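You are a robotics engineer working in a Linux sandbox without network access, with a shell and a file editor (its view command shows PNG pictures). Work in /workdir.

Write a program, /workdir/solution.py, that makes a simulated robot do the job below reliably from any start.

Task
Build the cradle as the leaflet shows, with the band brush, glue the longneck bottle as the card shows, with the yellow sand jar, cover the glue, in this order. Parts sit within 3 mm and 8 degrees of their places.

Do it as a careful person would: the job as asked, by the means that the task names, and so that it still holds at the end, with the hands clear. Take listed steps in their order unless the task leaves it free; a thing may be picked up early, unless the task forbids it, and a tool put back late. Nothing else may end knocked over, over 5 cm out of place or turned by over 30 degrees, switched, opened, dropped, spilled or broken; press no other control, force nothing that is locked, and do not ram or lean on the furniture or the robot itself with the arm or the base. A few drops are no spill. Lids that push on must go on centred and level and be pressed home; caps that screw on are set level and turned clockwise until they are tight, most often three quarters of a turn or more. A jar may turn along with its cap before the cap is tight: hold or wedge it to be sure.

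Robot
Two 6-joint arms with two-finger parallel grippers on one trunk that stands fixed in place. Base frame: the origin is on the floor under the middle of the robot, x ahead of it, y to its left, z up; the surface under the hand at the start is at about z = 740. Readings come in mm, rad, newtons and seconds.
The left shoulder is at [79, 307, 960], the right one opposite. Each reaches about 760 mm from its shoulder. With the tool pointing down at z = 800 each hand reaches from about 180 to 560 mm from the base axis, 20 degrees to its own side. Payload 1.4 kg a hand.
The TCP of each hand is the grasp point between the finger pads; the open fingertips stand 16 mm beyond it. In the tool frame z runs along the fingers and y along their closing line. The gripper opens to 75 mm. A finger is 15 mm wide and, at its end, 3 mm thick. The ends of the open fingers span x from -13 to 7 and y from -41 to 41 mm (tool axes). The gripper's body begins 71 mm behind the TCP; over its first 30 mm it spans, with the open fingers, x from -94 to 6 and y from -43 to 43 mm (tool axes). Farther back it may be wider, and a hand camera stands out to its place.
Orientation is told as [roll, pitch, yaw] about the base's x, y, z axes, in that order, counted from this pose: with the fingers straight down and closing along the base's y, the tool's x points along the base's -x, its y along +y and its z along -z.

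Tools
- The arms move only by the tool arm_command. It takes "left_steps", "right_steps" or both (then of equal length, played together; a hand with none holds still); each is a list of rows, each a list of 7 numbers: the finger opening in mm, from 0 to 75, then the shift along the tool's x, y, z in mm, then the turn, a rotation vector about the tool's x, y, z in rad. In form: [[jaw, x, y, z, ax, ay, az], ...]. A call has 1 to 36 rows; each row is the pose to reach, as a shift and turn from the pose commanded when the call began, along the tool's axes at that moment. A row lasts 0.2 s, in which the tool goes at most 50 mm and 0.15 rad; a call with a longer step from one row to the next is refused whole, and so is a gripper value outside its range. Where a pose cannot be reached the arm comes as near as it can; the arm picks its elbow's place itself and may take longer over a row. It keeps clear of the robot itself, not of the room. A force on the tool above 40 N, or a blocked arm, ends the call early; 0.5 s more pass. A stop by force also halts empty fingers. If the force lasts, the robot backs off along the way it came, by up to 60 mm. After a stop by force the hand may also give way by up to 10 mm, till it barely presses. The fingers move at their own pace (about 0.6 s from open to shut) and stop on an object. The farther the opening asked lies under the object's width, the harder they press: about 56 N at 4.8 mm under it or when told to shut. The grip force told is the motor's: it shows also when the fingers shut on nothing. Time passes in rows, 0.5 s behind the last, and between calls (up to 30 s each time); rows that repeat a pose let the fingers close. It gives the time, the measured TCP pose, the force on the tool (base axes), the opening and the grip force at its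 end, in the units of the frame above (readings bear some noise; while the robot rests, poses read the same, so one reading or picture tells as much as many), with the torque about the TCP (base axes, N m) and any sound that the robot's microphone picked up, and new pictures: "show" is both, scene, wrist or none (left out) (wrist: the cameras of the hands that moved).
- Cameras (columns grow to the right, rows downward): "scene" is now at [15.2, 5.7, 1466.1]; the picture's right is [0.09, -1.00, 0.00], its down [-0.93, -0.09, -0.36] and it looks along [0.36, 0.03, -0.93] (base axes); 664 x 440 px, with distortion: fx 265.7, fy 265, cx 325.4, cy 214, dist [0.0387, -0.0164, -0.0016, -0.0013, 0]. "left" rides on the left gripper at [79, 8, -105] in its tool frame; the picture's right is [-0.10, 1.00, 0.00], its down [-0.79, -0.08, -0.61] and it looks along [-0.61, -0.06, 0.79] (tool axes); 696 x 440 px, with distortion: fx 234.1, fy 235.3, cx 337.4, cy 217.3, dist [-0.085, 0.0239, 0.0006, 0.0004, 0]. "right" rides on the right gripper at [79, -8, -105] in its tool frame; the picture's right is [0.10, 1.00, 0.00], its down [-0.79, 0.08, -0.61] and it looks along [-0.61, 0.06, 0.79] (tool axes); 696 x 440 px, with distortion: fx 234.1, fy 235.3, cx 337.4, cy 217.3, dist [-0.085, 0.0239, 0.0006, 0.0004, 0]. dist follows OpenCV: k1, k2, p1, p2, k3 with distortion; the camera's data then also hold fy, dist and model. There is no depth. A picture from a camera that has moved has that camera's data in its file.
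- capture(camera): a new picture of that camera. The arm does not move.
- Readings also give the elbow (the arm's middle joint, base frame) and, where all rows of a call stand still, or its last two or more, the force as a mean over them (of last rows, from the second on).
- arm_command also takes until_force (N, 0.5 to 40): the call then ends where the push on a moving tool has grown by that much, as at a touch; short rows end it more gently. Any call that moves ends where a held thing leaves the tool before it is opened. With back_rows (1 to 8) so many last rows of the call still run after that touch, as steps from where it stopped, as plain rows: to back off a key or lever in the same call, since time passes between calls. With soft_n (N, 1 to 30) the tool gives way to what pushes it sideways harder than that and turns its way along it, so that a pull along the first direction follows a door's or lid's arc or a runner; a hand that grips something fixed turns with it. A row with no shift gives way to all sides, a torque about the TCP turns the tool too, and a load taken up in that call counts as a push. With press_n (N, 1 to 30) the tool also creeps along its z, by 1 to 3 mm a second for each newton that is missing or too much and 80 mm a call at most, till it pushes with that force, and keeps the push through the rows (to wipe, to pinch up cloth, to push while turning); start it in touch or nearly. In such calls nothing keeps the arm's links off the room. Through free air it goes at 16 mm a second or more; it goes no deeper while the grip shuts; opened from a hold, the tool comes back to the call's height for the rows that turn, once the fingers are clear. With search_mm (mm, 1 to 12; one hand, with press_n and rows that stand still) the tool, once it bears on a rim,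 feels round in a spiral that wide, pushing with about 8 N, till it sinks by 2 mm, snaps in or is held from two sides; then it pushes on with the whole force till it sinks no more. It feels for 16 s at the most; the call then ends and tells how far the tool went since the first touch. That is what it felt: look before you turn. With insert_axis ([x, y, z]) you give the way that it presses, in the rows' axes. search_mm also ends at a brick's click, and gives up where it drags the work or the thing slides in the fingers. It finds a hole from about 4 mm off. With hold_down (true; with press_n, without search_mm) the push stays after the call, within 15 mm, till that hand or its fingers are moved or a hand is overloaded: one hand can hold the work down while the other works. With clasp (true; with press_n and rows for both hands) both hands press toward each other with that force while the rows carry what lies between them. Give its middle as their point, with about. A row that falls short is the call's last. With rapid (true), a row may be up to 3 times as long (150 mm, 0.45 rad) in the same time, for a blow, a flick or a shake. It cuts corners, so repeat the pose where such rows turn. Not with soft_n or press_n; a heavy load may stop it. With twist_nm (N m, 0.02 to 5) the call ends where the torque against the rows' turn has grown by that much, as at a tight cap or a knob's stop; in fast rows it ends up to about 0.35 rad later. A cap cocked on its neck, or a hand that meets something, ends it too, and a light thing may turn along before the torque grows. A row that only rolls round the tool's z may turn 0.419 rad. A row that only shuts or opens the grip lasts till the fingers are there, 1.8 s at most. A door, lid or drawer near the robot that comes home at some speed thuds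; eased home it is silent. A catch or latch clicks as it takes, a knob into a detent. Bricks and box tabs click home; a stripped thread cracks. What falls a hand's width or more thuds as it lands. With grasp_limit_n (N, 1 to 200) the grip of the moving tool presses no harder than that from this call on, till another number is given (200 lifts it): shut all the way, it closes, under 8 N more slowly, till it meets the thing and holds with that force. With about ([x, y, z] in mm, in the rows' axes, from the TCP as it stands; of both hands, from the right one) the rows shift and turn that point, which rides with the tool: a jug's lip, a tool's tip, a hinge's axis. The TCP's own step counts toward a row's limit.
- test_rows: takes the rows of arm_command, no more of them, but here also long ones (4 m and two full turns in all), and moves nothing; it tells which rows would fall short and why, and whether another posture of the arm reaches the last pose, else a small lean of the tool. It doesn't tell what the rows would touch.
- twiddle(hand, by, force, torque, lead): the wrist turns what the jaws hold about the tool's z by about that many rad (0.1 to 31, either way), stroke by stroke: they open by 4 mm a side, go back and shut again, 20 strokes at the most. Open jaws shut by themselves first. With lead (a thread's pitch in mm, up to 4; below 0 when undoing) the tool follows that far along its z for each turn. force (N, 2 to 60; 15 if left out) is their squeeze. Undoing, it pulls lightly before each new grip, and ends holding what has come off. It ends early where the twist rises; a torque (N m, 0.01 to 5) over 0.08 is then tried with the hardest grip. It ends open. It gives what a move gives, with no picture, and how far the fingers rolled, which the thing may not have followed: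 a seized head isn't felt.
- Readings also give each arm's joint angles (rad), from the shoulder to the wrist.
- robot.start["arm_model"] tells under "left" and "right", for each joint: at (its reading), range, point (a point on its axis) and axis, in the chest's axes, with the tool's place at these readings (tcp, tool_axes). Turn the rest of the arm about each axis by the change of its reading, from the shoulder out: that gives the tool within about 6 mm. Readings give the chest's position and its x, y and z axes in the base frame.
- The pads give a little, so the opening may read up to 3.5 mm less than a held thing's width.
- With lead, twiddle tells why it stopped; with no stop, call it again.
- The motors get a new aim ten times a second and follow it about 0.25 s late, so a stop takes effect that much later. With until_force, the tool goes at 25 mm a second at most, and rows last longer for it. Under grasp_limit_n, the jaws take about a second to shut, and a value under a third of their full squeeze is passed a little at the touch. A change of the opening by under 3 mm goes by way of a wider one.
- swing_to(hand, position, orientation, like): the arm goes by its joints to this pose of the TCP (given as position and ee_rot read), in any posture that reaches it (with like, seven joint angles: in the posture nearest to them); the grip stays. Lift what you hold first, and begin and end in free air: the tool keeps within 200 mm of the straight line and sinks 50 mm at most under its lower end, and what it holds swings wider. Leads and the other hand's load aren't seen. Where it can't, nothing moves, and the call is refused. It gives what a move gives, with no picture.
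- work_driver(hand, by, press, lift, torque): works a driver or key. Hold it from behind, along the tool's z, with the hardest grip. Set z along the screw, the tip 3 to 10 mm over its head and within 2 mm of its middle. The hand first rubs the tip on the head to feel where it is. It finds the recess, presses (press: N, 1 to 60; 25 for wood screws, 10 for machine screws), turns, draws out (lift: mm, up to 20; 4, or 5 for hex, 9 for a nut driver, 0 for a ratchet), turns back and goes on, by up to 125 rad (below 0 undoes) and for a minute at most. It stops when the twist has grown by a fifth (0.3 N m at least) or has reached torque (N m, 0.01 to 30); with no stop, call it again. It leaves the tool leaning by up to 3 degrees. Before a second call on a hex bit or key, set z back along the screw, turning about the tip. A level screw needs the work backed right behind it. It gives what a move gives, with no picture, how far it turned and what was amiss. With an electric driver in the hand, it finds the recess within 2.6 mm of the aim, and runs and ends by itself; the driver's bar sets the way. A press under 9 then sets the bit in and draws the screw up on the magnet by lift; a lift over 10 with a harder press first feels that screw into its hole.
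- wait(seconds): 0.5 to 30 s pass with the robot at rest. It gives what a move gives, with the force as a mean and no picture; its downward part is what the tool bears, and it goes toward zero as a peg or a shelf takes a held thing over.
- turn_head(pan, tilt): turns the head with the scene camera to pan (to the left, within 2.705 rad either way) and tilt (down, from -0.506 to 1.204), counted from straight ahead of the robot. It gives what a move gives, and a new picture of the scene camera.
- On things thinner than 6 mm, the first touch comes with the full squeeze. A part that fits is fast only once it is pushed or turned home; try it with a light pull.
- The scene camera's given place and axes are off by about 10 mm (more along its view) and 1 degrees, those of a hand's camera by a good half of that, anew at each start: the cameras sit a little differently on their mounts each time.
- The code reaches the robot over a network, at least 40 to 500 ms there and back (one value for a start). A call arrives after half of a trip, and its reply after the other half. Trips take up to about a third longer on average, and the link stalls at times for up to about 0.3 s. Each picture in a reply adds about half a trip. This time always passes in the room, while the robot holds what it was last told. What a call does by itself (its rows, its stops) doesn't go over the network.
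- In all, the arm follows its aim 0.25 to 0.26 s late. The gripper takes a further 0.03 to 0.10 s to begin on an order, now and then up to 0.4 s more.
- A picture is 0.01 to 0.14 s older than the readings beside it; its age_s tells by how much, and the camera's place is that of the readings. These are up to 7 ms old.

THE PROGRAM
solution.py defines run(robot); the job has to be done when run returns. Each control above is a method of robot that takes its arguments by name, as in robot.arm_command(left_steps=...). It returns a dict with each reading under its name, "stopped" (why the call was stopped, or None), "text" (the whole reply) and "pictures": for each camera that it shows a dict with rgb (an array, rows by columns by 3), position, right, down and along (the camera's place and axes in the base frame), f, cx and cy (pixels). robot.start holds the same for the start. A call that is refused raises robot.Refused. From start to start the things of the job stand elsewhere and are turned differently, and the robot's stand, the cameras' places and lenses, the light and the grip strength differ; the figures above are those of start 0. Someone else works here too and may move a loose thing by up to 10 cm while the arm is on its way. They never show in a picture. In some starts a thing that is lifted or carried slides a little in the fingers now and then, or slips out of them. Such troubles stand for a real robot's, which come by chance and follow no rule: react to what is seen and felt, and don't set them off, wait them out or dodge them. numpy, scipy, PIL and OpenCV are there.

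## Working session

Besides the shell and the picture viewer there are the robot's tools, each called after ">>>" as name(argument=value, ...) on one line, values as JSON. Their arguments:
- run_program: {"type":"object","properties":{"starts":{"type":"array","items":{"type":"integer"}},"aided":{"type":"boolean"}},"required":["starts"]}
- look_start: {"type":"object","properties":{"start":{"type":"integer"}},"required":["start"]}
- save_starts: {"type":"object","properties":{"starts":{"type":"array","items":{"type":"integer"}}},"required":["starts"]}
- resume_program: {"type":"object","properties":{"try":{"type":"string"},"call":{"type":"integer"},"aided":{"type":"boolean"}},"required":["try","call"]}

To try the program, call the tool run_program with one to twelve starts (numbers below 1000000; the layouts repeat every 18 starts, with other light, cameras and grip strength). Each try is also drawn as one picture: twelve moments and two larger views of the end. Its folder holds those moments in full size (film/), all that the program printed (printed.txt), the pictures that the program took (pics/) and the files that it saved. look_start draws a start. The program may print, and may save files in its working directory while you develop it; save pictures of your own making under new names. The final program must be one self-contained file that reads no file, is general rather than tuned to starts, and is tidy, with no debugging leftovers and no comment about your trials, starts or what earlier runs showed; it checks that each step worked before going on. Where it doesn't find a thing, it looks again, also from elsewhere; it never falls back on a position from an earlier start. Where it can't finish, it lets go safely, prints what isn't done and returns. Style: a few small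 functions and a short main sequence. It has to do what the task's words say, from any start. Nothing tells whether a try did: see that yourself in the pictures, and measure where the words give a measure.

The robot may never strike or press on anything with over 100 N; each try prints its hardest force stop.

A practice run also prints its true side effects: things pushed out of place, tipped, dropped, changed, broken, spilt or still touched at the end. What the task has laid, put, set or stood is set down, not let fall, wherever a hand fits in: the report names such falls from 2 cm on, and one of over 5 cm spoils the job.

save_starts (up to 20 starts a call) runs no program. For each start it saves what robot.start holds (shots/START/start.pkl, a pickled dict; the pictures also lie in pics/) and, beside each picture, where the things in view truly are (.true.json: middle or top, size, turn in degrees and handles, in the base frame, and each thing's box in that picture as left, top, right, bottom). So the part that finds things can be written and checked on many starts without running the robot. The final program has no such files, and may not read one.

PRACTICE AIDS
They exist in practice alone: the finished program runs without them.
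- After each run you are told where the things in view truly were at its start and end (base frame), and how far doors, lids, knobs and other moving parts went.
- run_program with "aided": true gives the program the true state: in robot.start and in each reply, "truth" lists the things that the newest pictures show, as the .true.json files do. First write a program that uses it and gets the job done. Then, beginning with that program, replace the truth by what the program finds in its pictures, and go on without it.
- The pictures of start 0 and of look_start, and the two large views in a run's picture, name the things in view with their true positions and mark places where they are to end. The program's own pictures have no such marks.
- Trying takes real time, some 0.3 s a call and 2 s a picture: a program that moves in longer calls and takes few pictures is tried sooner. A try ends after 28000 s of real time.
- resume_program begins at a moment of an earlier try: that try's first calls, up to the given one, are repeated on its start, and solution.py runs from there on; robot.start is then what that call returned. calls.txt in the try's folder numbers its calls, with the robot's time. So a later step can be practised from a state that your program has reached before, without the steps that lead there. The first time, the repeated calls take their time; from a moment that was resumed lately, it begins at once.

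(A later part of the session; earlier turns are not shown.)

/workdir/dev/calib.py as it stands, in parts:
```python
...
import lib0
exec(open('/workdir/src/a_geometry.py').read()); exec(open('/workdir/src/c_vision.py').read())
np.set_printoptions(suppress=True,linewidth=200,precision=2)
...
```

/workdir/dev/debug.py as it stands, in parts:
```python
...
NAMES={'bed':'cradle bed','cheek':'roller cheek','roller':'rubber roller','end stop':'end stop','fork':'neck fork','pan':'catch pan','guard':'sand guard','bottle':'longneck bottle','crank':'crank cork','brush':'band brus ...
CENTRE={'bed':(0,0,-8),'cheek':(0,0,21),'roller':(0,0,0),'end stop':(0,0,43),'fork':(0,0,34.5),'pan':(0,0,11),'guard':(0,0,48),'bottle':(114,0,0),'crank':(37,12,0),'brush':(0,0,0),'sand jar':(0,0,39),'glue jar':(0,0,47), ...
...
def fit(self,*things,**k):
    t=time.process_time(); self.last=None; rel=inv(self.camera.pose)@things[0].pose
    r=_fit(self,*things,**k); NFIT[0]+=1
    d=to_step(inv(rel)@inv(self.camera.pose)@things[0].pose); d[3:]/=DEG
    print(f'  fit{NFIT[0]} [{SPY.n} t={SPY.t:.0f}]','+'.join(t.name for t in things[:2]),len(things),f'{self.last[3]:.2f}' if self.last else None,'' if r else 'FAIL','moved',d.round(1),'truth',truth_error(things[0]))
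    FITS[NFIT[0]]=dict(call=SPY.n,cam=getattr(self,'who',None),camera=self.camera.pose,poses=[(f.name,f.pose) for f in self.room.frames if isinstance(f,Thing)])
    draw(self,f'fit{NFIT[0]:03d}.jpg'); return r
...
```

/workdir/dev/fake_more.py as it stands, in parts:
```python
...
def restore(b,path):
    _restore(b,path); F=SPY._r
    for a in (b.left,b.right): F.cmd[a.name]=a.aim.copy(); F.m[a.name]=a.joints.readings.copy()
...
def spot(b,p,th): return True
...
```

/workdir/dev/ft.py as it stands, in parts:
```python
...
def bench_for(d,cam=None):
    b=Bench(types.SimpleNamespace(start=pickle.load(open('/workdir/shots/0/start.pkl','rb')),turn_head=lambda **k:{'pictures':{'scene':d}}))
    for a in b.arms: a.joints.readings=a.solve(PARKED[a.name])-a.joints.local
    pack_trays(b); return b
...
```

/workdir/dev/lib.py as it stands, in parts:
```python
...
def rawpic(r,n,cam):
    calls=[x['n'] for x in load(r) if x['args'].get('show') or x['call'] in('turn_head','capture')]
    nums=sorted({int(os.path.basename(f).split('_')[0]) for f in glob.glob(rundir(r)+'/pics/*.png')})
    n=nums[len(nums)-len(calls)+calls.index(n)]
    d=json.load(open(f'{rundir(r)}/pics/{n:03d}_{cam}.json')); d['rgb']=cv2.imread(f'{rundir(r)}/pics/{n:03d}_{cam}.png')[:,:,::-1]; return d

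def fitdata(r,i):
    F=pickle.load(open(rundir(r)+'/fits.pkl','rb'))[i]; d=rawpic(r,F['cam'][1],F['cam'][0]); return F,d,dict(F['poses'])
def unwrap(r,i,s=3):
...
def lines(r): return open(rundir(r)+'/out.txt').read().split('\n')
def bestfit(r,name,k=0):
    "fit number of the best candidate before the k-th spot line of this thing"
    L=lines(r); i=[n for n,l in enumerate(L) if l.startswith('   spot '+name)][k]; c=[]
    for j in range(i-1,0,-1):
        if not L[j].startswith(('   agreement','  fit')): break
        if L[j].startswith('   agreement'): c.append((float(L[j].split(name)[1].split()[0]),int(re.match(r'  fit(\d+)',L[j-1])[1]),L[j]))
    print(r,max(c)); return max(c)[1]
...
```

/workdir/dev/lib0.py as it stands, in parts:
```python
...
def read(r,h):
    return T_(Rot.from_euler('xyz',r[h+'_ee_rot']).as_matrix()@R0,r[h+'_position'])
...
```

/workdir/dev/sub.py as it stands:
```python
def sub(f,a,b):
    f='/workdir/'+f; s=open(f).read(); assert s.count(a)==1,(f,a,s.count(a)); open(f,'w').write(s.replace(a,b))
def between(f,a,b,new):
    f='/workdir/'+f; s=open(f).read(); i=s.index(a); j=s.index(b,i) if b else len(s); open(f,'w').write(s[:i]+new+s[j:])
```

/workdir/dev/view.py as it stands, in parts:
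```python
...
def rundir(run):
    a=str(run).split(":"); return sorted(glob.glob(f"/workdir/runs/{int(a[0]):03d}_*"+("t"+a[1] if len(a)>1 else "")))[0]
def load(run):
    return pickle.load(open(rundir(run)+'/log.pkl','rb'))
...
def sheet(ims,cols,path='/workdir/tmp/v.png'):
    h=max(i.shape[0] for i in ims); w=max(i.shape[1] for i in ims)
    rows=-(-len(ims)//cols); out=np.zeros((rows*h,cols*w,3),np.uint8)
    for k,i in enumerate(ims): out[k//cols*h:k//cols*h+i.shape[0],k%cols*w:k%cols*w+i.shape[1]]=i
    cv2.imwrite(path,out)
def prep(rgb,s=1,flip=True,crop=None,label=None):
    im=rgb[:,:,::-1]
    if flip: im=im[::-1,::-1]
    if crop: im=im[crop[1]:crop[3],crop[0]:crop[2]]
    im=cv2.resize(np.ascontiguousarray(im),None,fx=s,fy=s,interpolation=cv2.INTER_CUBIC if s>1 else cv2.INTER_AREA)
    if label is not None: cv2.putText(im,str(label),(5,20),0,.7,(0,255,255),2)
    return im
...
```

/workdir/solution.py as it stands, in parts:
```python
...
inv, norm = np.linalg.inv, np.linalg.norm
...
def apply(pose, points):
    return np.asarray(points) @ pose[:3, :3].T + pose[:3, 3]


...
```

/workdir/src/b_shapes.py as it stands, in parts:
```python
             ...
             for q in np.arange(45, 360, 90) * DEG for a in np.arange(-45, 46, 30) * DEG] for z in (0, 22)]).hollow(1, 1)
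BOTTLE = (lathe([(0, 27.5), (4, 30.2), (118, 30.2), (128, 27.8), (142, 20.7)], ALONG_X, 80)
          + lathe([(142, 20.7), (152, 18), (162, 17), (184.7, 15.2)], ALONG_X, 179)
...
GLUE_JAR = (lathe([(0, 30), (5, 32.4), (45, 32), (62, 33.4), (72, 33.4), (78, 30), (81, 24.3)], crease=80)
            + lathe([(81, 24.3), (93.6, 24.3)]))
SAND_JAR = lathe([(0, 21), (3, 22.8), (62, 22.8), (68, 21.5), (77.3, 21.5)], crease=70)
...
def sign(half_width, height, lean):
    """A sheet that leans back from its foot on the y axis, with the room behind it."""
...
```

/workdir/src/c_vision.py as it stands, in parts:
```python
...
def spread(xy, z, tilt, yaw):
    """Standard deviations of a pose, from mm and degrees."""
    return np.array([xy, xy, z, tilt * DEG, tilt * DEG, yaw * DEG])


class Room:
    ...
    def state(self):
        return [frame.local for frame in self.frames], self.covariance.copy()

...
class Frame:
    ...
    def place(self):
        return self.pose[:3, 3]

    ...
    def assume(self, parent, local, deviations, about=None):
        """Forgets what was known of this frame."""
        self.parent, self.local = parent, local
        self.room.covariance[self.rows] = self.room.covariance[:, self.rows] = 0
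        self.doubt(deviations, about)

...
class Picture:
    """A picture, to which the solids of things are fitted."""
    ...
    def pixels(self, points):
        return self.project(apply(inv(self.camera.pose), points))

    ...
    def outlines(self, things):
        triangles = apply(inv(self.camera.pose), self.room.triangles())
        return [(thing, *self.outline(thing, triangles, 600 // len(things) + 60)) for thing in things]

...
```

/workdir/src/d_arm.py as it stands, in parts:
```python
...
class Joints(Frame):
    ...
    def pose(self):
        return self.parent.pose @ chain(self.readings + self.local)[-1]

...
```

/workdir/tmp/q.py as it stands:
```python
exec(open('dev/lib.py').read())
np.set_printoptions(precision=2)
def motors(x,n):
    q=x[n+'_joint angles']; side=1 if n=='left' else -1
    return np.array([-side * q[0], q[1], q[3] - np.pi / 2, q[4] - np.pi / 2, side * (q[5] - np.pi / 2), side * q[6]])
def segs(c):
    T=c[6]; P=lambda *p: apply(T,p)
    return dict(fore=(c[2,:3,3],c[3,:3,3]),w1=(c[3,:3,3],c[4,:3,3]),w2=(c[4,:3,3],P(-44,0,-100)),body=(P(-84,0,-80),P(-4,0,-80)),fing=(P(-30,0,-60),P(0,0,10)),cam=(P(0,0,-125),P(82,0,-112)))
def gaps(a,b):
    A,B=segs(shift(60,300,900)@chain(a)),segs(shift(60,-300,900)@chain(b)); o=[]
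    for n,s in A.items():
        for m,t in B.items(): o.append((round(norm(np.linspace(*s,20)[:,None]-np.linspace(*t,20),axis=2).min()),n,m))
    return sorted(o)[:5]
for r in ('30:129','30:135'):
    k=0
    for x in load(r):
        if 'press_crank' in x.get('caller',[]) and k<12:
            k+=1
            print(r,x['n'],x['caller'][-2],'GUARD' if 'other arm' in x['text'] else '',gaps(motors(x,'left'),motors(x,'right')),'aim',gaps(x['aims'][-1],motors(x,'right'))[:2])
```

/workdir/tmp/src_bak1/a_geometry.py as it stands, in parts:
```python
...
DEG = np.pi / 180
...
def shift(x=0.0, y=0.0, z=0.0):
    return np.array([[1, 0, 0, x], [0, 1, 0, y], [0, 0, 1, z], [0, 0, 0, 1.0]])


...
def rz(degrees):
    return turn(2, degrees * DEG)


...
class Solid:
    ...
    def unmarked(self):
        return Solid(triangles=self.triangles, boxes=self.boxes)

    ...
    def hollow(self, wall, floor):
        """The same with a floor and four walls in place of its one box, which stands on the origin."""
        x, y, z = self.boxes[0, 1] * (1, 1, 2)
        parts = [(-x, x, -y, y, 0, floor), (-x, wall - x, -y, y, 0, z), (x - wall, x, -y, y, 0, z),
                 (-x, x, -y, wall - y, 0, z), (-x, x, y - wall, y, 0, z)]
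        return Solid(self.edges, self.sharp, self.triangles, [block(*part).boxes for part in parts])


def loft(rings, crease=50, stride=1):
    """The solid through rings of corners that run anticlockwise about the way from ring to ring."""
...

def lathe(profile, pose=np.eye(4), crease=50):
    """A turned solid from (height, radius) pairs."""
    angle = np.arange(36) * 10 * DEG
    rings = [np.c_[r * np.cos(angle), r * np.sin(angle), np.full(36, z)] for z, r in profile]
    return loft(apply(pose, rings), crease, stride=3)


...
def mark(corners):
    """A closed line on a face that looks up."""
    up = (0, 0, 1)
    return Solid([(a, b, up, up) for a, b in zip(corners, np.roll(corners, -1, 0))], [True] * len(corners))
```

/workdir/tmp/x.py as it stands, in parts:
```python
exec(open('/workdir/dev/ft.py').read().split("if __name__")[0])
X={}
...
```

View /workdir/tmp/v.png

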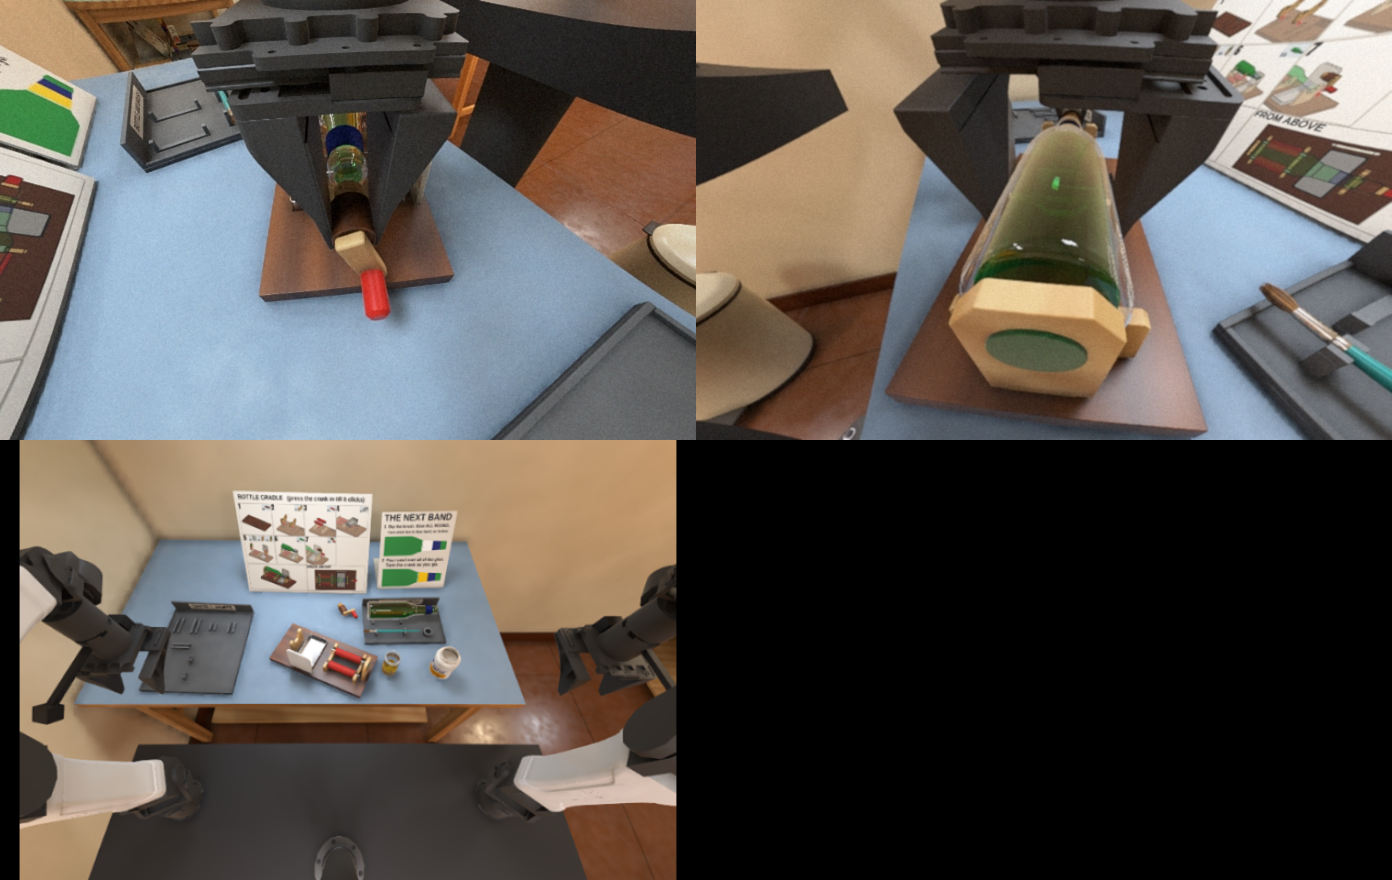

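```bash
cd /workdir; for d in runs/01[0-9]_* runs/02*; do f=$d/out.txt; [ -f $f ] || f=$d/printed.txt; if grep -q "snap'" $f 2>/dev/null || grep -q "heard.*snap" $f; then echo $d; grep -B3 -A1 -m1 "heard.*snap" $f | sed 's/  */ /g' | cut -c1-170; fi; done; cat > tmp/q2.py <<'E'
exec(open('tmp/q.py').read().split("for r in")[0])
for r,lo,hi in (('13:5',322,332),('30:135',481,497)):
    for x in load(r):
        if lo<=x['n']<=hi and x['call']=='arm_command': print(r,x['n'],x['left_wrist_force'],x['right_wrist_force'],[np.round(x['args'][k][-1],2) for k in('left_steps','right_steps') if k in x['args']],re.findall('short by \d+ mm',x['text']))
E
python3 tmp/q2.py 2>&1| sed 's/  */ /g; s/array//g'
```

```text
runs/011_start23
push 4 [-1.76 -0.11 0.3 0.02 0.4 0.28] [-0.5, -0.8, 0.8] [('cradle b', [387.0, 42.0, 748.0]), ('longneck', [386.0, 27.0, 809.0]), ('crank co', [384.0, 165.0, 801.0])]
 fit136 [284 t=595] bed 1 0.80 moved [-1.4 -0.4 0.1 -0. 0.1 0. ] truth [-2.3 1.5 0. ]
push 6 [-5.42 -0.53 0.36 -0.1 1.46 0.52] [-1.1, 2.7, 2.2] [('cradle b', [387.0, 42.0, 748.0]), ('longneck', [386.0, 23.0, 809.0]), ('crank co', [384.0, 161.0, 800.0])]
 [285 t=597] arm_command {'heard': 'snap'}
 fit137 [286 t=598] bed 1 0.87 moved [-1.5 -0.1 0.4 -0.1 0.2 0. ] truth [-2.3 1.5 0. ]
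runs/013_start23
 fit303 [319 t=682] crank 1 0.78 moved [ 0.1 -0.1 0.1 -0. 0. 0.1] truth [-4.1 1.8 1. ]
 trim [18.15 0.2 -0.25 -0.07 -0.02 0.11]
 in [ 6.36 -0.91 0.94 -0.26 0.35 0.25] [('longneck ', [372.0, 7.0, 809.0], 146.0), ('crank cor', [447.0, 131.0, 819.0], 145.0)]
 [323 t=690] arm_command {'heard': 'snap'}
 push 2.0 [-1.98 -0.32 0.05 0.22 0.12 -0.18] [('end stop', [306.0, -92.0, 789.0], -124.0), ('longneck ', [372.0, 7.0, 809.0], 146.0), ('crank cor', [443.0, 125.0, 819.0],
runs/013_start5
 push 2.0 [-0.62 -0.5 -0.36 -0.06 -0.06 0.26] [('end stop', [316.0, -98.0, 789.0], -124.0), ('longneck ', [383.0, 1.0, 809.0], -34.0), ('crank cor', [455.0, 119.0, 819.0]
 push 3.5 [-1.72 0.27 -0.72 0.19 0.06 -0.09] [('end stop', [316.0, -98.0, 789.0], -124.0), ('longneck ', [383.0, 1.0, 809.0], -34.0), ('crank cor', [454.0, 119.0, 819.0],
 push 5.0 [-2.1 0.58 -0.91 0.14 -0.12 -0.26] [('end stop', [316.0, -98.0, 789.0], -124.0), ('longneck ', [383.0, 1.0, 809.0], -34.0), ('crank cor', [454.0, 119.0, 819.0],
 [330 t=652] arm_command {'heard': 'snap'}
 push 6.5 [-2.99 1.4 -0.22 0.1 -0.01 -0.53] [('end stop', [316.0, -98.0, 789.0], -124.0), ('longneck ', [383.0, 1.0, 809.0], -34.0), ('crank cor', [454.0, 119.0, 820.0], 
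/workdir/tmp/q2.py:4: SyntaxWarning: invalid escape sequence '\d'
 if lo<=x['n']<=hi and x['call']=='arm_command': print(r,x['n'],x['left_wrist_force'],x['right_wrist_force'],[np.round(x['args'][k][-1],2) for k in('left_steps','right_steps') if k in x['args']],re.findall('short by \d+ mm',x['text']))
13:5 322 [4.2, -1.1, -0.8] [-1.4, -0.8, 1.1] [([0. , 7.6 , 0.29, 1.36, 0.01, 0.01, 0. ])] []
13:5 323 [0.6, 0.0, 1.2] [-0.9, -0.7, -0.6] [([ 0. , -2.47, 10.76, 9.66, -0.05, 0.02, 0.02])] []
13:5 324 [0.8, -1.4, 0.3] [-1.3, -0.9, 0.4] [([0. , 0.57, 0.26, 0.3 , 0. , 0. , 0. ])] []
13:5 325 [0.2, 0.0, -0.1] [0.0, -0.9, -0.2] [([ 0. , 0.1 , 0.1 , -0.02, -0. , 0. , 0. ])] []
13:5 326 [4.5, -0.4, -0.8] [-0.9, -0.2, -0.3] [([ 0. , 10.79, -8.04, -7.35, 0.03, -0.05, -0.01])] []
13:5 327 [2.9, 1.2, -0.1] [-0.7, -0.7, 0.7] [([ 0. , 15.58, 2.71, -0.6 , -0.01, 0.04, 0.01]), ([ 0. , -2.67, -0.98, 5.36, 0.01, -0.01, -0. ])] []
13:5 328 [-1.1, 1.9, 0.8] [-1.5, -1.7, 1.6] [([ 0. , 3.78, 7.5 , 12.07, -0.04, 0.07, 0.01]), ([ 0. , -12.04, -0.66, -0.52, 0. , -0.04, -0.01])] []
13:5 329 [0.1, 1.8, -0.4] [-1.5, -2.4, 2.9] [([ 0. , 4.57, -8.08, -9.16, 0.04, -0. , 0.02]), ([ 0. , -8.13, 0.3 , -1.05, -0. , -0.03, -0.01])] []
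13:5 330 [-1.0, 4.4, -0.6] [-4.8, -5.3, 2.2] [([ 0. , 6.51, 1.93, 0.76, -0.01, 0.02, -0.01]), ([ 0. , -11.69, -2.82, -0.57, 0.02, -0.04, -0.01])] []
30:135 481 [-1.3, 2.1, -0.5] [-1.6, -2.5, 2.0] [([ 0. , -9.26, 4.11, 14.92, -0. , 0. , 0.01]), ([ 0. , -11.54, -1.2 , 6.33, 0.01, -0.04, -0.01])] []
30:135 482 [-1.8, 2.0, 0.1] [-1.9, -2.5, 2.0] [([ 0. , 1.9 , -4.16, 1.02, 0.02, -0.03, 0.01]), ([ 0. , -6.78, -2.1 , -1.19, 0.01, -0.02, -0.01])] []
30:135 483 [-0.4, 0.1, -0.4] [-0.6, -1.0, 1.5] [([ 0. , -7.99, -5.76, 5.76, 0.02, -0.03, 0.01]), ([ 0. , -11.42, -2.36, -0.39, 0.01, -0.04, -0.02])] []
30:135 486 [1.5, 0.7, 0.3] [-2.8, -2.1, -0.5] [([ 0. , -25.08, 1.08, 1.99, -0. , -0.09, 0.04]), ([ 0. , -50.95, -10.01, -3.17, 0.04, -0.18, -0.05])] []
30:135 489 [-0.5, -0.2, 0.3] [-0.4, 0.4, 1.0] [([ 0. , -32.33, 0.65, 3.43, 0. , -0.11, 0.04]), ([ 0. , -62. , -12.38, -6.07, 0.05, -0.22, -0.06])] []
30:135 492 [1.9, 0.0, 0.3] [-0.3, -1.1, -0.5] [([ 0. , -41.48, 0.62, 3.07, 0. , -0.14, 0.05]), ([ 0. , -74.18, -12.31, -8.39, 0.06, -0.26, -0.07])] []
30:135 495 [1.8, 0.6, 0.5] [-1.3, -2.6, -0.8] [([ 0. , -48.75, 0.3 , 4.11, 0. , -0.16, 0.06]), ([ 0. , -84.55, -14.16, -11.63, 0.07, -0.3 , -0.08])] []
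```

```bash
cd /workdir; cat dev/ft.py; cat dev/fake.py dev/fake_more.py dev/mc.py dev/fakeall.sh; python3 - <<'E'
import json
for i in range(18):
    T=json.load(open(f'/workdir/tmp/true{i}.json'))
    T=T if isinstance(T,list) else T.get('things',T)
    if isinstance(T,dict): T=list(T.values())
    print(i,[(t['name'][:5],[round(v) for v in t['centre']],[round(v) for v in t['size']],t.get('yaw'))+tuple(v for k,v in t.items() if k not in('name','centre','size','yaw','box','top')) for t in T if t['name'] in('catch pan','crank cork')])
E
```

```text
exec(open('/workdir/dev/lib.py').read())
exec(open('/workdir/dev/debug.py').read().split('class Spy')[0])
import time,types
def bench_for(d,cam=None):
    b=Bench(types.SimpleNamespace(start=pickle.load(open('/workdir/shots/0/start.pkl','rb')),turn_head=lambda **k:{'pictures':{'scene':d}}))
    for a in b.arms: a.joints.readings=a.solve(PARKED[a.name])-a.joints.local
    pack_trays(b); return b
def err(th,T):
    t=[t for t in T if t['name']==NAMES.get(th.name)]
    if not t: return np.r_[th.place[:2],heading(th.pose[:,0])].round().astype(int).tolist()
    e=int(norm((np.array(t[0]['centre'])-apply(th.pose,CENTRE[th.name]))[:2]))
    return (e,int(wrapped(heading(th.pose[:,0])-t[0]['yaw']))) if len(th.twins)==1 else e
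def overlay(pic,things,s=1):
    im=prep(pic.rgb,s,False)
    for th in things:
        if th.place[2]>0:
            for p in pic.pixels(apply(th.pose,pic.outlines([th])[0][1])): cv2.circle(im,tuple(np.int32((p+.5)*s)),0,(255,0,255),-1)
    return im
def head_pass(d,T):
    b=bench_for(d); p=look_round(b,0); see_table(b,p); o=[b.table_corners.astype(int).ravel().tolist()]
    things=(b.leaflet,b.card,b.bed,b.parts_tray,b.bottle_tray,b.glue_jar,b.sand_jar,b.crank,b.pan)
    for th in things:
        SCORES.clear(); P=likely_poses(b,p,th,b.table_corners,30)
        if P: th.assume(None,P[0],th.slack)
        o.append(f'{th.name[:2]} {err(th,T)} {"/".join(str(int(100*s)) for s in SCORES[:2])}'.replace(', ',','))
    print(*o,sep=' | '); return b,p,things
if __name__=='__main__' and len(sys.argv)>1:
    ims=[]
    for f in sorted(glob.glob('/workdir/runs/029_*/views.pkl')):
        v=pickle.load(open(f,'rb'))[1]; b,p,things=head_pass(v[1],v[3]); ims.append(overlay(p,things)[:310,60:600])
    sheet(ims,3); print(time.process_time())
"""kinematic stand-in: python3 dev/fake.py layouts..."""
import sys,json,pickle,os
src=open('/workdir/solution.py').read(); os.makedirs('/workdir/tmp/fake',exist_ok=True); os.chdir('/workdir/tmp/fake')
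exec(src)
class Fake:
    Refused=RuntimeError
    def __init__(s,n):
        s.start=pickle.load(open(f'/workdir/shots/{n}/start.pkl','rb')); s.pics=s.start['pictures']; s.t=0
        T=json.load(open(f'/workdir/tmp/true{n}.json'))
        if n==15: T.append(dict(name='bottle and brush tray',centre=[569,-419,761],yaw=-91))
        s.truth=s.start['truth']=T; s.cmd={}; s.m={}; s.w={}
        for h,side in(('left',1),('right',-1)):
            q=s.start[h+'_joint angles']; s.cmd[h]=np.array([-side*q[0],q[1],q[3]-np.pi/2,q[4]-np.pi/2,side*(q[5]-np.pi/2),side*q[6]]); s.m[h]=s.cmd[h].copy(); s.w[h]=75
    def reply(s):
        r=dict(stopped=None,text='',pictures=s.pics,time_s=s.t,truth=s.truth)
        for h,side in(('left',1),('right',-1)):
            a=s.m[h]; r[h+'_joint angles']=[-side*a[0],a[1],0,a[2]+np.pi/2,a[3]+np.pi/2,side*a[4]+np.pi/2,side*a[5]]; r[h+'_gripper_width']=s.w[h]; r[h+'_wrist_force']=[0,0,0]
        return r
    def arm_command(s,**k):
        for h in('left','right'):
            rows=k.get(h+'_steps')
            if not rows: continue
            arm=getattr(BENCH,h); assert len(rows)<=36; O=P=chain(s.cmd[h])[-1]
            for row in rows:
                Q=O@from_step(row[1:]); d=to_step(inv(P)@Q); assert norm(d[:3])<=50 and norm(d[3:])<=.15,d; P=Q
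                s.cmd[h]=unchain(Q); c=s.cmd[h]-arm.give(s.cmd[h],None); s.m[h]=np.clip(s.m[h],c-FRICTION[0],c+FRICTION[1])
            assert 0<=row[0]<=75
            if row[0]>0: s.w[h]=row[0]
            elif 'grasp_limit_n' in k:
                near=sorted((norm((t.pose@g.pose-arm.tool.pose)*(5,5,5,1)),g.width) for t in BENCH.room.frames if getattr(t,'grips',None) and norm(t.place-arm.tool.place)<150 for g in [*t.grips,*t.spare])
                s.w[h]=60 if arm.other.held is BENCH.crank and norm(arm.tool.place-BENCH.bottle.place)<100 else near[0][1] if near and near[0][0]<6 else 0
            n=len(rows)
        s.t+=.2*n+.75
        return s.reply()
    def swing_to(s,hand,position,orientation):
        P=shift(*position); P[:3,:3]=Rotation.from_euler('xyz',orientation).as_matrix(); s.cmd[hand]=unchain(shift(-60,-300 if hand=='left' else 300,-900)@P@DOWN); s.t+=1; return s.reply()
    def turn_head(s,**k): return s.reply()
    capture=wait=turn_head
_bi=Bench.__init__
def bi(self,robot): globals()['BENCH']=self; _bi(self,robot)
Bench.__init__=bi
def pinit(self,camera,data):
    self.camera,self.room,self.rgb=camera,camera.room,data['rgb']; self.focus=np.array([data['f']]*2); self.centre=np.array([data['cx'],data['cy']]); self.lens=np.array(data['dist']); self.size=np.array(self.rgb.shape[1::-1])
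Picture.__init__=pinit; Picture.fit=lambda *a,**k:1.0
FAKE=True
if os.path.exists('/workdir/dev/fake_more.py'): exec(open('/workdir/dev/fake_more.py').read())
for n in sys.argv[1:]:
    print('######## layout',n); LOG.clear(); run(Fake(int(n)))
_restore=restore
def restore(b,path):
    _restore(b,path); F=SPY._r
    for a in (b.left,b.right): F.cmd[a.name]=a.aim.copy(); F.m[a.name]=a.joints.readings.copy()
_give=Arm.give
Arm.give=lambda self,angles,push:_give(self,angles,None)
_ac=Fake.arm_command
def ac(s,**k):
    r=_ac(s,**k)
    if k.get('left_steps') and k.get('right_steps') and BENCH.left.held is BENCH.crank: r['heard']='snap'
    return r
Fake.arm_command=ac
_sip=sand_in_pan
def sand_in_pan(p,pan): _sip(p,pan); return float(BENCH.tilt>113)

EXTRA=json.load(open('/workdir/tmp/extra.json'))
_fi=Fake.__init__
def fi(s,n): _fi(s,n); globals()['X']=EXTRA[str(n)]
Fake.__init__=fi
def see_table(b,p): b.table_corners=np.array(X['table']); b.fixtures.solid+=block(-200,2000,b.table_corners[1,1],2000,0,2000).unmarked()
def likely_poses(b,p,th,*a):
    if th.name in X: x,y,yaw=X[th.name]; return [shift(x,y,TABLE)@rz(yaw)]
    t={t['name']:t for t in TRUTH['now']}[NAMES[th.name]]; P=shift(*t['centre'])@rz(t['yaw'])
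    return [P@rz(-90 if th is b.crank else 0)@shift(*-np.array(CENTRE[th.name]))]
def spot(b,p,th): return True
Picture.colour_share=lambda *a:1.0
Picture.weakest_half=1
SKIP=os.environ.get('SKIP','').split(',')
if 'parts' in SKIP:
    def set_part(b,th,seat,*a): th.assume(b.bed,seat,np.zeros(6))
if 'glue' in SKIP:
    _job=job
    def job(b): return _job(b)[:-3]
if 'short' in SKIP: PORTIONS=2; widest_gap=lambda r:0 if r else 360
if os.environ.get('PM'):
    def troubled(b): exec(open('/workdir/'+os.environ['PM']).read(),dict(globals(),b=b)); os._exit(0)
def experiment(robot):
    import io
    b=Bench(robot); rng=np.random.default_rng(int(os.environ.get('SEED',1)))
    with contextlib.redirect_stdout(io.StringIO()): survey(b); set_bed(b)
    for th,seat,*_ in cradle_parts(b)+[(b.crank,CRANK_PLACE)]:
        if th.name in os.environ['WHAT'].split(',') and th not in (b.cheeks[0],b.rollers[1]):
            checkpoint(b,f'mc{os.getpid()}'); res=[]; ok=0; t0=time.process_time()
            for k in range(int(os.environ.get('N',12))):
                while True:
                    P=shift(rng.uniform(260,560),rng.uniform(-150,350) if th not in(b.crank,b.bottle) else rng.uniform(-450,200),TABLE)@rz(rng.uniform(0,360))@th.rests[-1]
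                    if (abs(apply(inv(b.parts_tray.pose),P[:3,3]))[:2]<(130,150)).all(): P=up(6,P)
                    if Space(b.left,[b.fixtures,th]).distances(apply(P,th.solid.points)).min()>-1: break
                th.assume(None,P,np.zeros(6)); seats=seat@(ROLLED if th is b.crank else th.twins)
                try:
                    with contextlib.redirect_stdout(io.StringIO()): arm=fetch(th,b.bed.pose@seats,*b.arms[:1 if th is b.crank else 2],lift=38); bring(arm,b.bed,seats,shift(35) if th is b.crank else shift(4,0,45))
                    ok+=1
                except Trouble as e: res.append(f"{P[:2,3].astype(int)} {int(heading(P[:,2 if abs(P[2,2])<.5 else 0]))} {str(e).replace('found no way to ','')[:9]}")
                restore(b,f'ck_mc{os.getpid()}.pkl')
                for a in b.arms: a.grip(75)
            print(th.name,ok,round(time.process_time()-t0),res,flush=True)
        th.assume(b.bed,seat,np.zeros(6))
#!/bin/bash
cd /workdir; export OMP_NUM_THREADS=1 OPENBLAS_NUM_THREADS=1
echo "$@" | tr ' ' '\n' | xargs -P2 -I{} sh -c 'timeout 270 python3 dev/fake.py {} > tmp/f{}.txt 2>&1'
for n in "$@"; do echo "#$n" $(grep -h '   site\|^Trouble\|Not done\|Error\|^END' tmp/f$n.txt | cut -c1-70 | uniq -c | sed 's/^ *1 //' | head -7 | tr '\n' '|'); done
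0 [('catch', [298, 345, 757], [62, 104, 22], 120.0, 0, [746.0, 768.0]), ('crank', [363, -313, 759], [48, 24, 74], -72.0, 90, [745.0, 772.0])]
1 [('catch', [367, 300, 757], [62, 104, 22], -85.0, 0, [746.0, 768.0]), ('crank', [460, -443, 751], [48, 24, 74], 114.0, 90, [736.0, 765.0])]
2 [('catch', [575, 359, 751], [62, 104, 22], 1.0, 0, [740.0, 762.0]), ('crank', [342, -397, 751], [48, 24, 74], 113.0, 90, [736.0, 765.0])]
3 [('catch', [210, 132, 751], [62, 104, 22], -19.0, 0, [740.0, 762.0]), ('crank', [330, -379, 756], [48, 24, 74], 10.0, 90, [737.0, 775.0])]
4 [('catch', [255, -1, 751], [62, 104, 22], 170.0, 0, [740.0, 762.0]), ('crank', [373, -478, 751], [48, 24, 74], -25.0, 90, [736.0, 765.0])]
5 [('catch', [350, 278, 757], [62, 104, 22], -87.0, 0, [746.0, 768.0]), ('crank', [355, -425, 751], [48, 24, 74], 106.0, 90, [736.0, 765.0])]
6 [('catch', [379, 273, 757], [62, 104, 22], -84.0, 0, [746.0, 768.0]), ('crank', [467, -426, 751], [48, 24, 74], -7.0, 90, [736.0, 765.0])]
7 [('catch', [460, 265, 757], [62, 104, 22], -102.0, 0, [746.0, 768.0]), ('crank', [618, -130, 751], [48, 24, 74], 62.0, 90, [736.0, 765.0])]
8 [('catch', [343, 121, 757], [62, 104, 22], -91.0, 0, [746.0, 768.0]), ('crank', [324, -432, 751], [48, 24, 74], 11.0, 90, [736.0, 765.0])]
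9 [('catch', [426, 384, 757], [62, 104, 22], 93.0, 0, [746.0, 768.0]), ('crank', [621, -25, 751], [48, 24, 74], -64.0, 90, [736.0, 765.0])]
10 [('catch', [434, 313, 757], [62, 104, 22], 11.0, 0, [746.0, 768.0]), ('crank', [481, -364, 766], [48, 24, 74], 97.0, 47, [722.0, 810.0])]
11 [('catch', [423, 308, 757], [62, 104, 22], -82.0, 0, [746.0, 768.0]), ('crank', [508, -366, 759], [48, 24, 74], -129.0, 95, [742.0, 777.0])]
12 [('catch', [394, 308, 757], [62, 104, 22], -92.0, 0, [746.0, 768.0]), ('crank', [360, -66, 751], [48, 24, 74], 151.0, 90, [736.0, 765.0])]
13 [('catch', [417, 221, 757], [62, 104, 22], -89.0, 0, [746.0, 768.0]), ('crank', [493, -481, 751], [48, 24, 74], -114.0, 90, [736.0, 765.0])]
14 [('catch', [430, 205, 757], [62, 104, 22], -85.0, 0, [746.0, 768.0]), ('crank', [429, -460, 751], [48, 24, 74], 96.0, 90, [736.0, 765.0])]
15 [('catch', [410, 158, 757], [62, 104, 22], -91.0, 0, [746.0, 768.0]), ('crank', [652, -200, 751], [48, 24, 74], -24.0, 90, [736.0, 765.0])]
16 [('catch', [247, 292, 757], [62, 104, 22], 110.0, 0, [746.0, 768.0]), ('crank', [312, -428, 751], [48, 24, 74], 94.0, 90, [736.0, 765.0])]
17 [('catch', [301, 317, 757], [62, 104, 22], -89.0, 0, [746.0, 768.0]), ('crank', [367, -203, 752], [48, 24, 74], -38.0, 98, [735.0, 769.0])]
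```

```bash
cd /workdir; cat > dev/spots.py <<'E'
"""all close looks of runs: cases for spot()"""
exec(open('/workdir/dev/ft.py').read().split("if __name__")[0])
import io
def cases(run,name=None):
    for d in sorted(glob.glob(f'/workdir/runs/{run:03d}_*')):
        r=f"{run}:{d.split('start')[1]}"; L=lines(r); FS=pickle.load(open(d+'/fits.pkl','rb')); LOGS={x['n']:x for x in load(r)}
        for i,l in enumerate(L):
            if l.startswith('   spot '+(name or '')):
                nm=re.match(r'   spot ([a-z ]+) ',l)[1]; j=i-1
                while L[j].startswith(('   agreement','  fit')): j-=1
                ids=[int(re.match(r'  fit(\d+)',x)[1]) for x in L[j+1:i] if x.startswith('  fit')]
                ids=[k for k in ids if FS[k]['cam']==FS[ids[-1]]['cam']]
                yield r,nm,FS[ids[0]],LOGS[FS[ids[0]]['cam'][1]].get('truth',[]),l
def setup(r,F):
    d=rawpic(r,F['cam'][1],F['cam'][0]); b=bench_for(d); b.table_corners=np.array([[150,-700],[950,600]])
    for f,(n,p) in zip([f for f in b.room.frames if isinstance(f,Thing)],F['poses']):
        if not f.parent and f is not b.fixtures: f.assume(None,p,spread(1,.1,.1,.3))
    arm=getattr(b,F['cam'][0]); tool=F['camera']@inv(arm.camera.local); arm.foot.local=tool@inv(arm.tool.pose)@arm.foot.local
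    for f in(arm.foot,arm.joints,arm.camera): b.room.covariance[f.rows]*=.15; b.room.covariance[:,f.rows]*=.15
    return b,Picture(arm.camera,d)
def thing_of(b,name): return [f for f in b.room.frames if f.name==name][0]
def tile(p,th,half=60,s=2.5,label='',centre=None,marks=True):
    u,v=p.pixels(centre if centre is not None else apply(th.pose,CENTRE[th.name])); u=int(np.clip(u,half,696-half)); v=int(np.clip(v,half,440-half))
    im=prep(p.rgb,s,False,[u-half,v-half,u+half,v+half])
    if marks:
        for q in p.pixels(apply(th.pose,p.outlines([th])[0][1])): cv2.circle(im,tuple(np.int32((q+.5-(u-half,v-half))*s)),0,(255,0,255),-1)
    im=np.ascontiguousarray(im[::-1,::-1]); cv2.putText(im,label,(3,14),0,.5,(0,255,255),1); return im
E
cat > tmp/q.py <<'E'
exec(open('dev/spots.py').read())
ims=[]
for name,keep in (('pan',('130','133','138','135')),('glue jar',('126','134','136','128')),('crank',('126','129','136','137'))):
    seen=set()
    for r,nm,F,T,l in cases(30,name):
        t=[t for t in T if t['name']==NAMES[nm]]
        if r[3:] in keep and r not in seen and t:
            b,p=setup(r,F); c=np.array(t[0]['centre'])
            if norm(c-p.camera.place)>340: continue
            seen.add(r); ims.append(tile(p,thing_of(b,nm),64 if name!='crank' else 48,3 if name!='crank' else 4,r,c,False))
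sheet(ims,4)
E
python3 tmp/q.py
```

```text
(no output)
```

View /workdir/tmp/v.png

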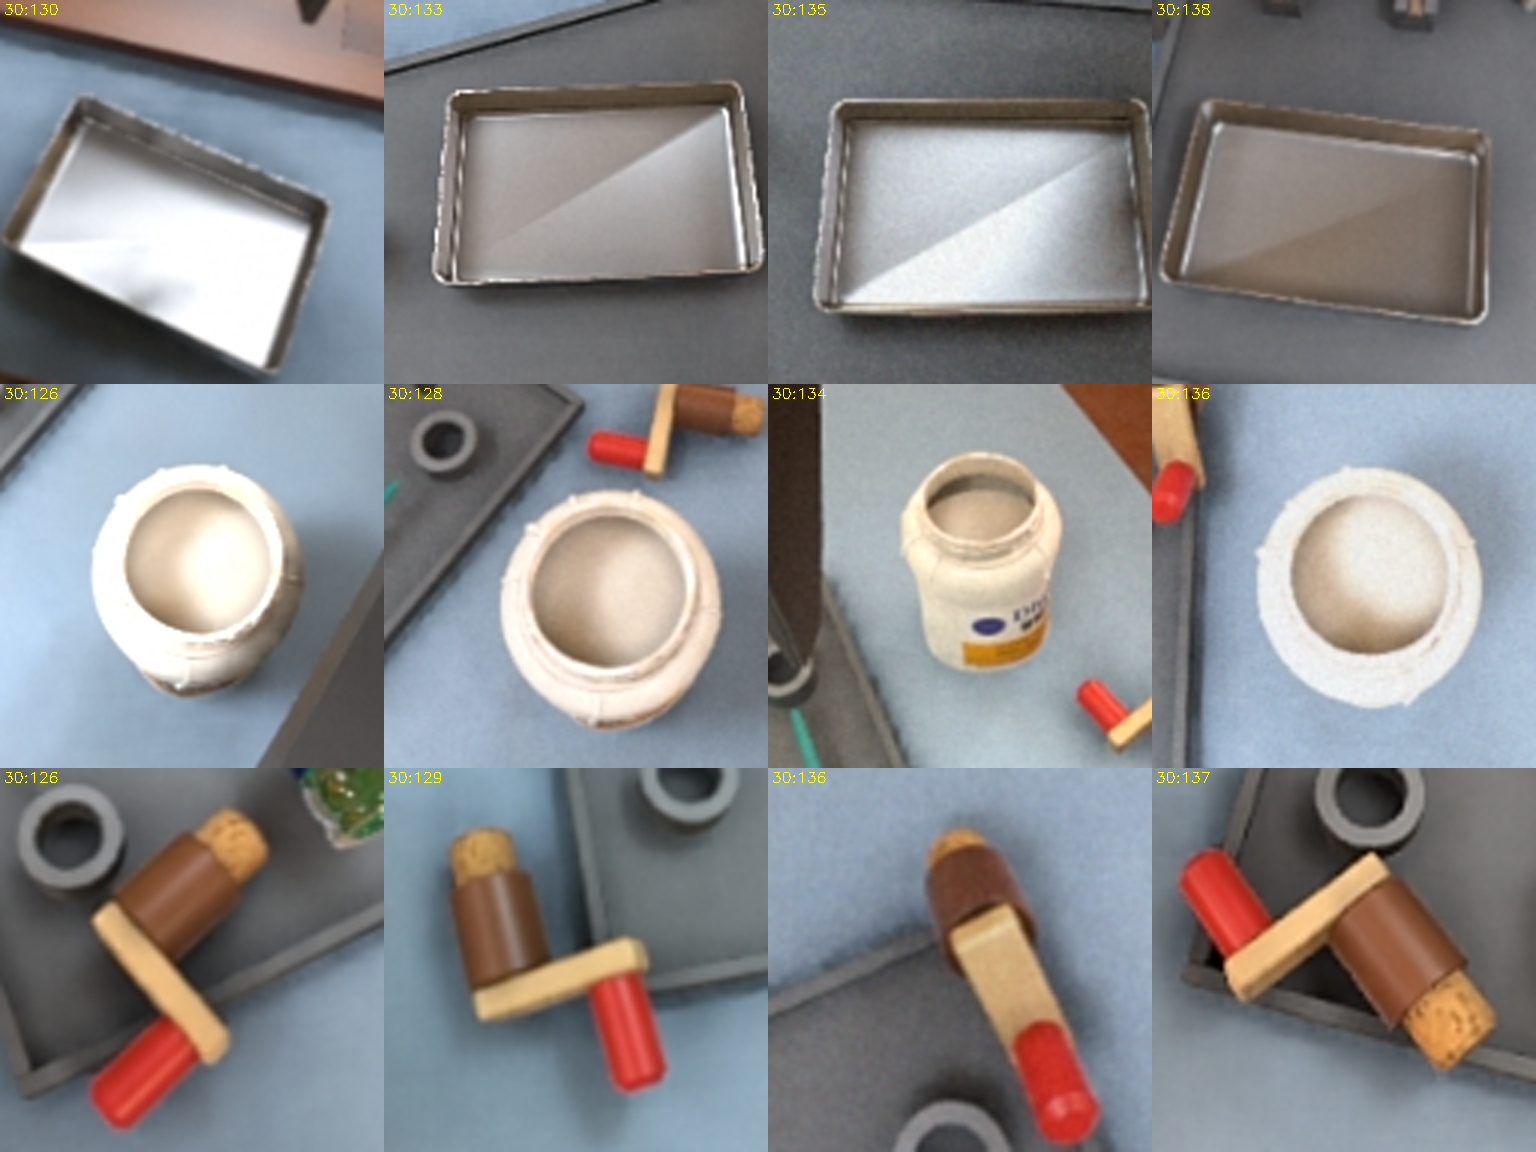

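```bash
cd /workdir; cp -r src tmp/src_bak2; cat > tmp/ed.py <<'E'
exec(open('dev/sub.py').read())
sub('src/a_geometry.py','''def lathe(profile, pose=np.eye(4), crease=50):
    """A turned solid from (height, radius) pairs."""
    angle = np.arange(36) * 10 * DEG
    rings = [np.c_[r * np.cos(angle), r * np.sin(angle), np.full(36, z)] for z, r in profile]
    return loft(apply(pose, rings), crease, stride=3)
''','''def circle(z, radius):
    return [(radius * np.cos(angle), radius * np.sin(angle), z) for angle in np.arange(36) * 10 * DEG]


def lathe(profile, pose=np.eye(4), crease=50):
    """A turned solid from (height, radius) pairs."""
    return loft(apply(pose, [circle(*ring) for ring in profile]), crease, stride=3)
''')
between('src/b_shapes.py','PAN = ','BOTTLE = ','''PAN = loft([[(26 * np.sign(np.cos(q)) + radius * np.cos(q + a), 47 * np.sign(np.sin(q)) + radius * np.sin(q + a), z)
             for q in np.arange(45, 360, 90) * DEG for a in np.arange(-45, 46, 30) * DEG]
            for z, radius in ((0, 5), (22, 5), (2, 3.5))]).hollow(1, 1)
''')
sub('src/b_shapes.py','''            + lathe([(81, 24.3), (93.6, 24.3)]))''','''            + lathe([(81, 24.3), (93.6, 24.3)]).unmarked() + mark(circle(93.6, 21)))''')
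E
python3 tmp/ed.py; cat > tmp/q.py <<'E'
exec(open('dev/spots.py').read())
def pan(z,r,top=5): return loft([[(26 * np.sign(np.cos(q)) + radius * np.cos(q + a), 47 * np.sign(np.sin(q)) + radius * np.sin(q + a), z) for q in np.arange(45, 360, 90) * DEG for a in np.arange(-45, 46, 30) * DEG] for z, radius in ((0, 5), (22, top), (z,r))]).hollow(1, 1)
def jar(r,w=0): return lathe([(0, 30+w), (5, 32.4+w), (45, 32+w), (62, 33.4), (72, 33.4), (78, 30), (81, 24.3)], crease=80)+ lathe([(81, 24.3), (93.6, 24.3)]).unmarked() + mark(circle(93.6, r))
for name,models in (('pan',{k:pan(*k) for k in((1,2),(1,3.5),(2,3.5),(3,4.2),(4,4.5),(3,4.2,4.5))}),('glue jar',{k:jar(*k) for k in((19,0),(20,0),(20.5,0),(21,0),(22,0),(20.5,-1),(20.5,1))})):
    res={k:[] for k in models}
    for r,nm,F,T,l in cases(30,name):
        t=[t for t in T if t['name']==NAMES[nm]]
        if not t or norm(np.array(t[0]['centre'])-F['camera'][:3,3])>340: continue
        b,p=setup(r,F); th=thing_of(b,nm); B=[x for x in T if x['name']=='cradle bed']; off=(b.bed.place-B[0]['centre'])*(1,1,0) if B else np.zeros(3)
        P=shift(*off)@shift(*t[0]['centre'])@rz(t[0].get('yaw',0))@shift(*-np.array(CENTRE[nm])); st=b.room.state()
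        for k,m in models.items():
            b.room.restore(st); th.solid=m; th.assume(None,P,th.slack); s=p.fit(th); res[k].append((s,p.weakest_half*(s>0),th.place[2]-P[2,3],np.degrees(np.arccos(min(1,th.pose[2,2])))))
    np.set_printoptions(precision=2)
    for k,v in res.items(): v=np.array(v); print(name,k,len(v),v.mean(0),v[:,1].min().round(2),v[:,2].round() if name=='pan' else '')
E
python3 tmp/q.py
```

```text
pan (1, 2) 14 [ 0.87  0.77 -3.83  2.87] 0.57 [-8. -3. -5. -5. -7. -7. -6. -6.  0.  2. -6. -2.  2. -3.]
pan (1, 3.5) 14 [ 0.87  0.8  -5.87  3.71] 0.54 [ -8.   3.  -5.  -8.  -7.  -7.  -6.  -7.  -3.  -5. -11.  -9.  -4.  -6.]
pan (2, 3.5) 14 [ 0.86  0.77 -6.07  3.51] 0.48 [-10.   3.  -5.  -9.  -7. -15.  -6.  -6.  -3.  -5. -11.  -9.  -5.   3.]
pan (3, 4.2) 14 [ 0.82  0.73 -7.07  2.9 ] 0.48 [ -7.  -6.  -7.  -9.  -7.  -1.  -6.  -5.  -8.  -4. -11.  -9. -12.  -6.]
pan (4, 4.5) 14 [ 0.83  0.75 -7.28  4.78] 0.6 [ -8.  -7. -10.  -4.  -7.   1. -10.  -7.  -9. -11. -10.  -9. -12.   0.]
pan (3, 4.2, 4.5) 14 [ 0.83  0.74 -6.25  4.13] 0.55 [ -6. -15.  -4.  -4.  -5.  -2.  -1.  -4.  -8.  -7.  -8.  -6. -10.  -8.]
glue jar (19, 0) 16 [0.7  0.62 0.   0.  ] 0.0 
glue jar (20, 0) 16 [0.69 0.62 0.   0.  ] 0.0 
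glue jar (20.5, 0) 16 [0.64 0.56 0.   0.  ] 0.0 
glue jar (21, 0) 16 [0.64 0.53 0.   0.  ] 0.0 
glue jar (22, 0) 16 [0.71 0.6  0.   0.  ] 0.0 
glue jar (20.5, -1) 16 [0.65 0.56 0.   0.  ] 0.0 
glue jar (20.5, 1) 16 [0.65 0.59 0.   0.  ] 0.0 
```

```bash
cd /workdir; cat > tmp/q.py <<'E'
exec(open('dev/spots.py').read())
ims=[]
for r in ('30:129','30:135','30:137'):
    L=lines(r); FS=pickle.load(open(rundir(r)+'/fits.pkl','rb'))
    a=[i for i,l in enumerate(L) if l.startswith('===== set_part end stop')][0]; e=[i for i,l in enumerate(L) if l.startswith('===== set_part bottle')][0]
    C={}
    for l in L[a:e]:
        m=re.match(r'  fit(\d+) .* bed\+cheek \d+ (0\.\d+)',l)
        if m and FS[int(m[1])]['cam']:
            F=FS[int(m[1])]; P=dict(F['poses'])['bed']@shift(42.1,0,-10); eye=apply(inv(P),F['camera'][:3,3])
            k=tuple(np.round(eye/80))
            if norm(eye)<230 and (k not in C or C[k][0]<float(m[2])): C[k]=(float(m[2]),F,P,eye)
    for s,F,P,eye in sorted(C.values(),key=lambda c:norm(c[3]))[:2]:
        b,p=setup(r,F); b.pan.assume(None,P,np.zeros(6)); h=int(235*66/norm(eye)); ims.append(tile(p,b.pan,h,256/h,f'{r} {eye.round()}'))
sheet(ims,3)
E
python3 tmp/q.py
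```

```text
(no output)
```

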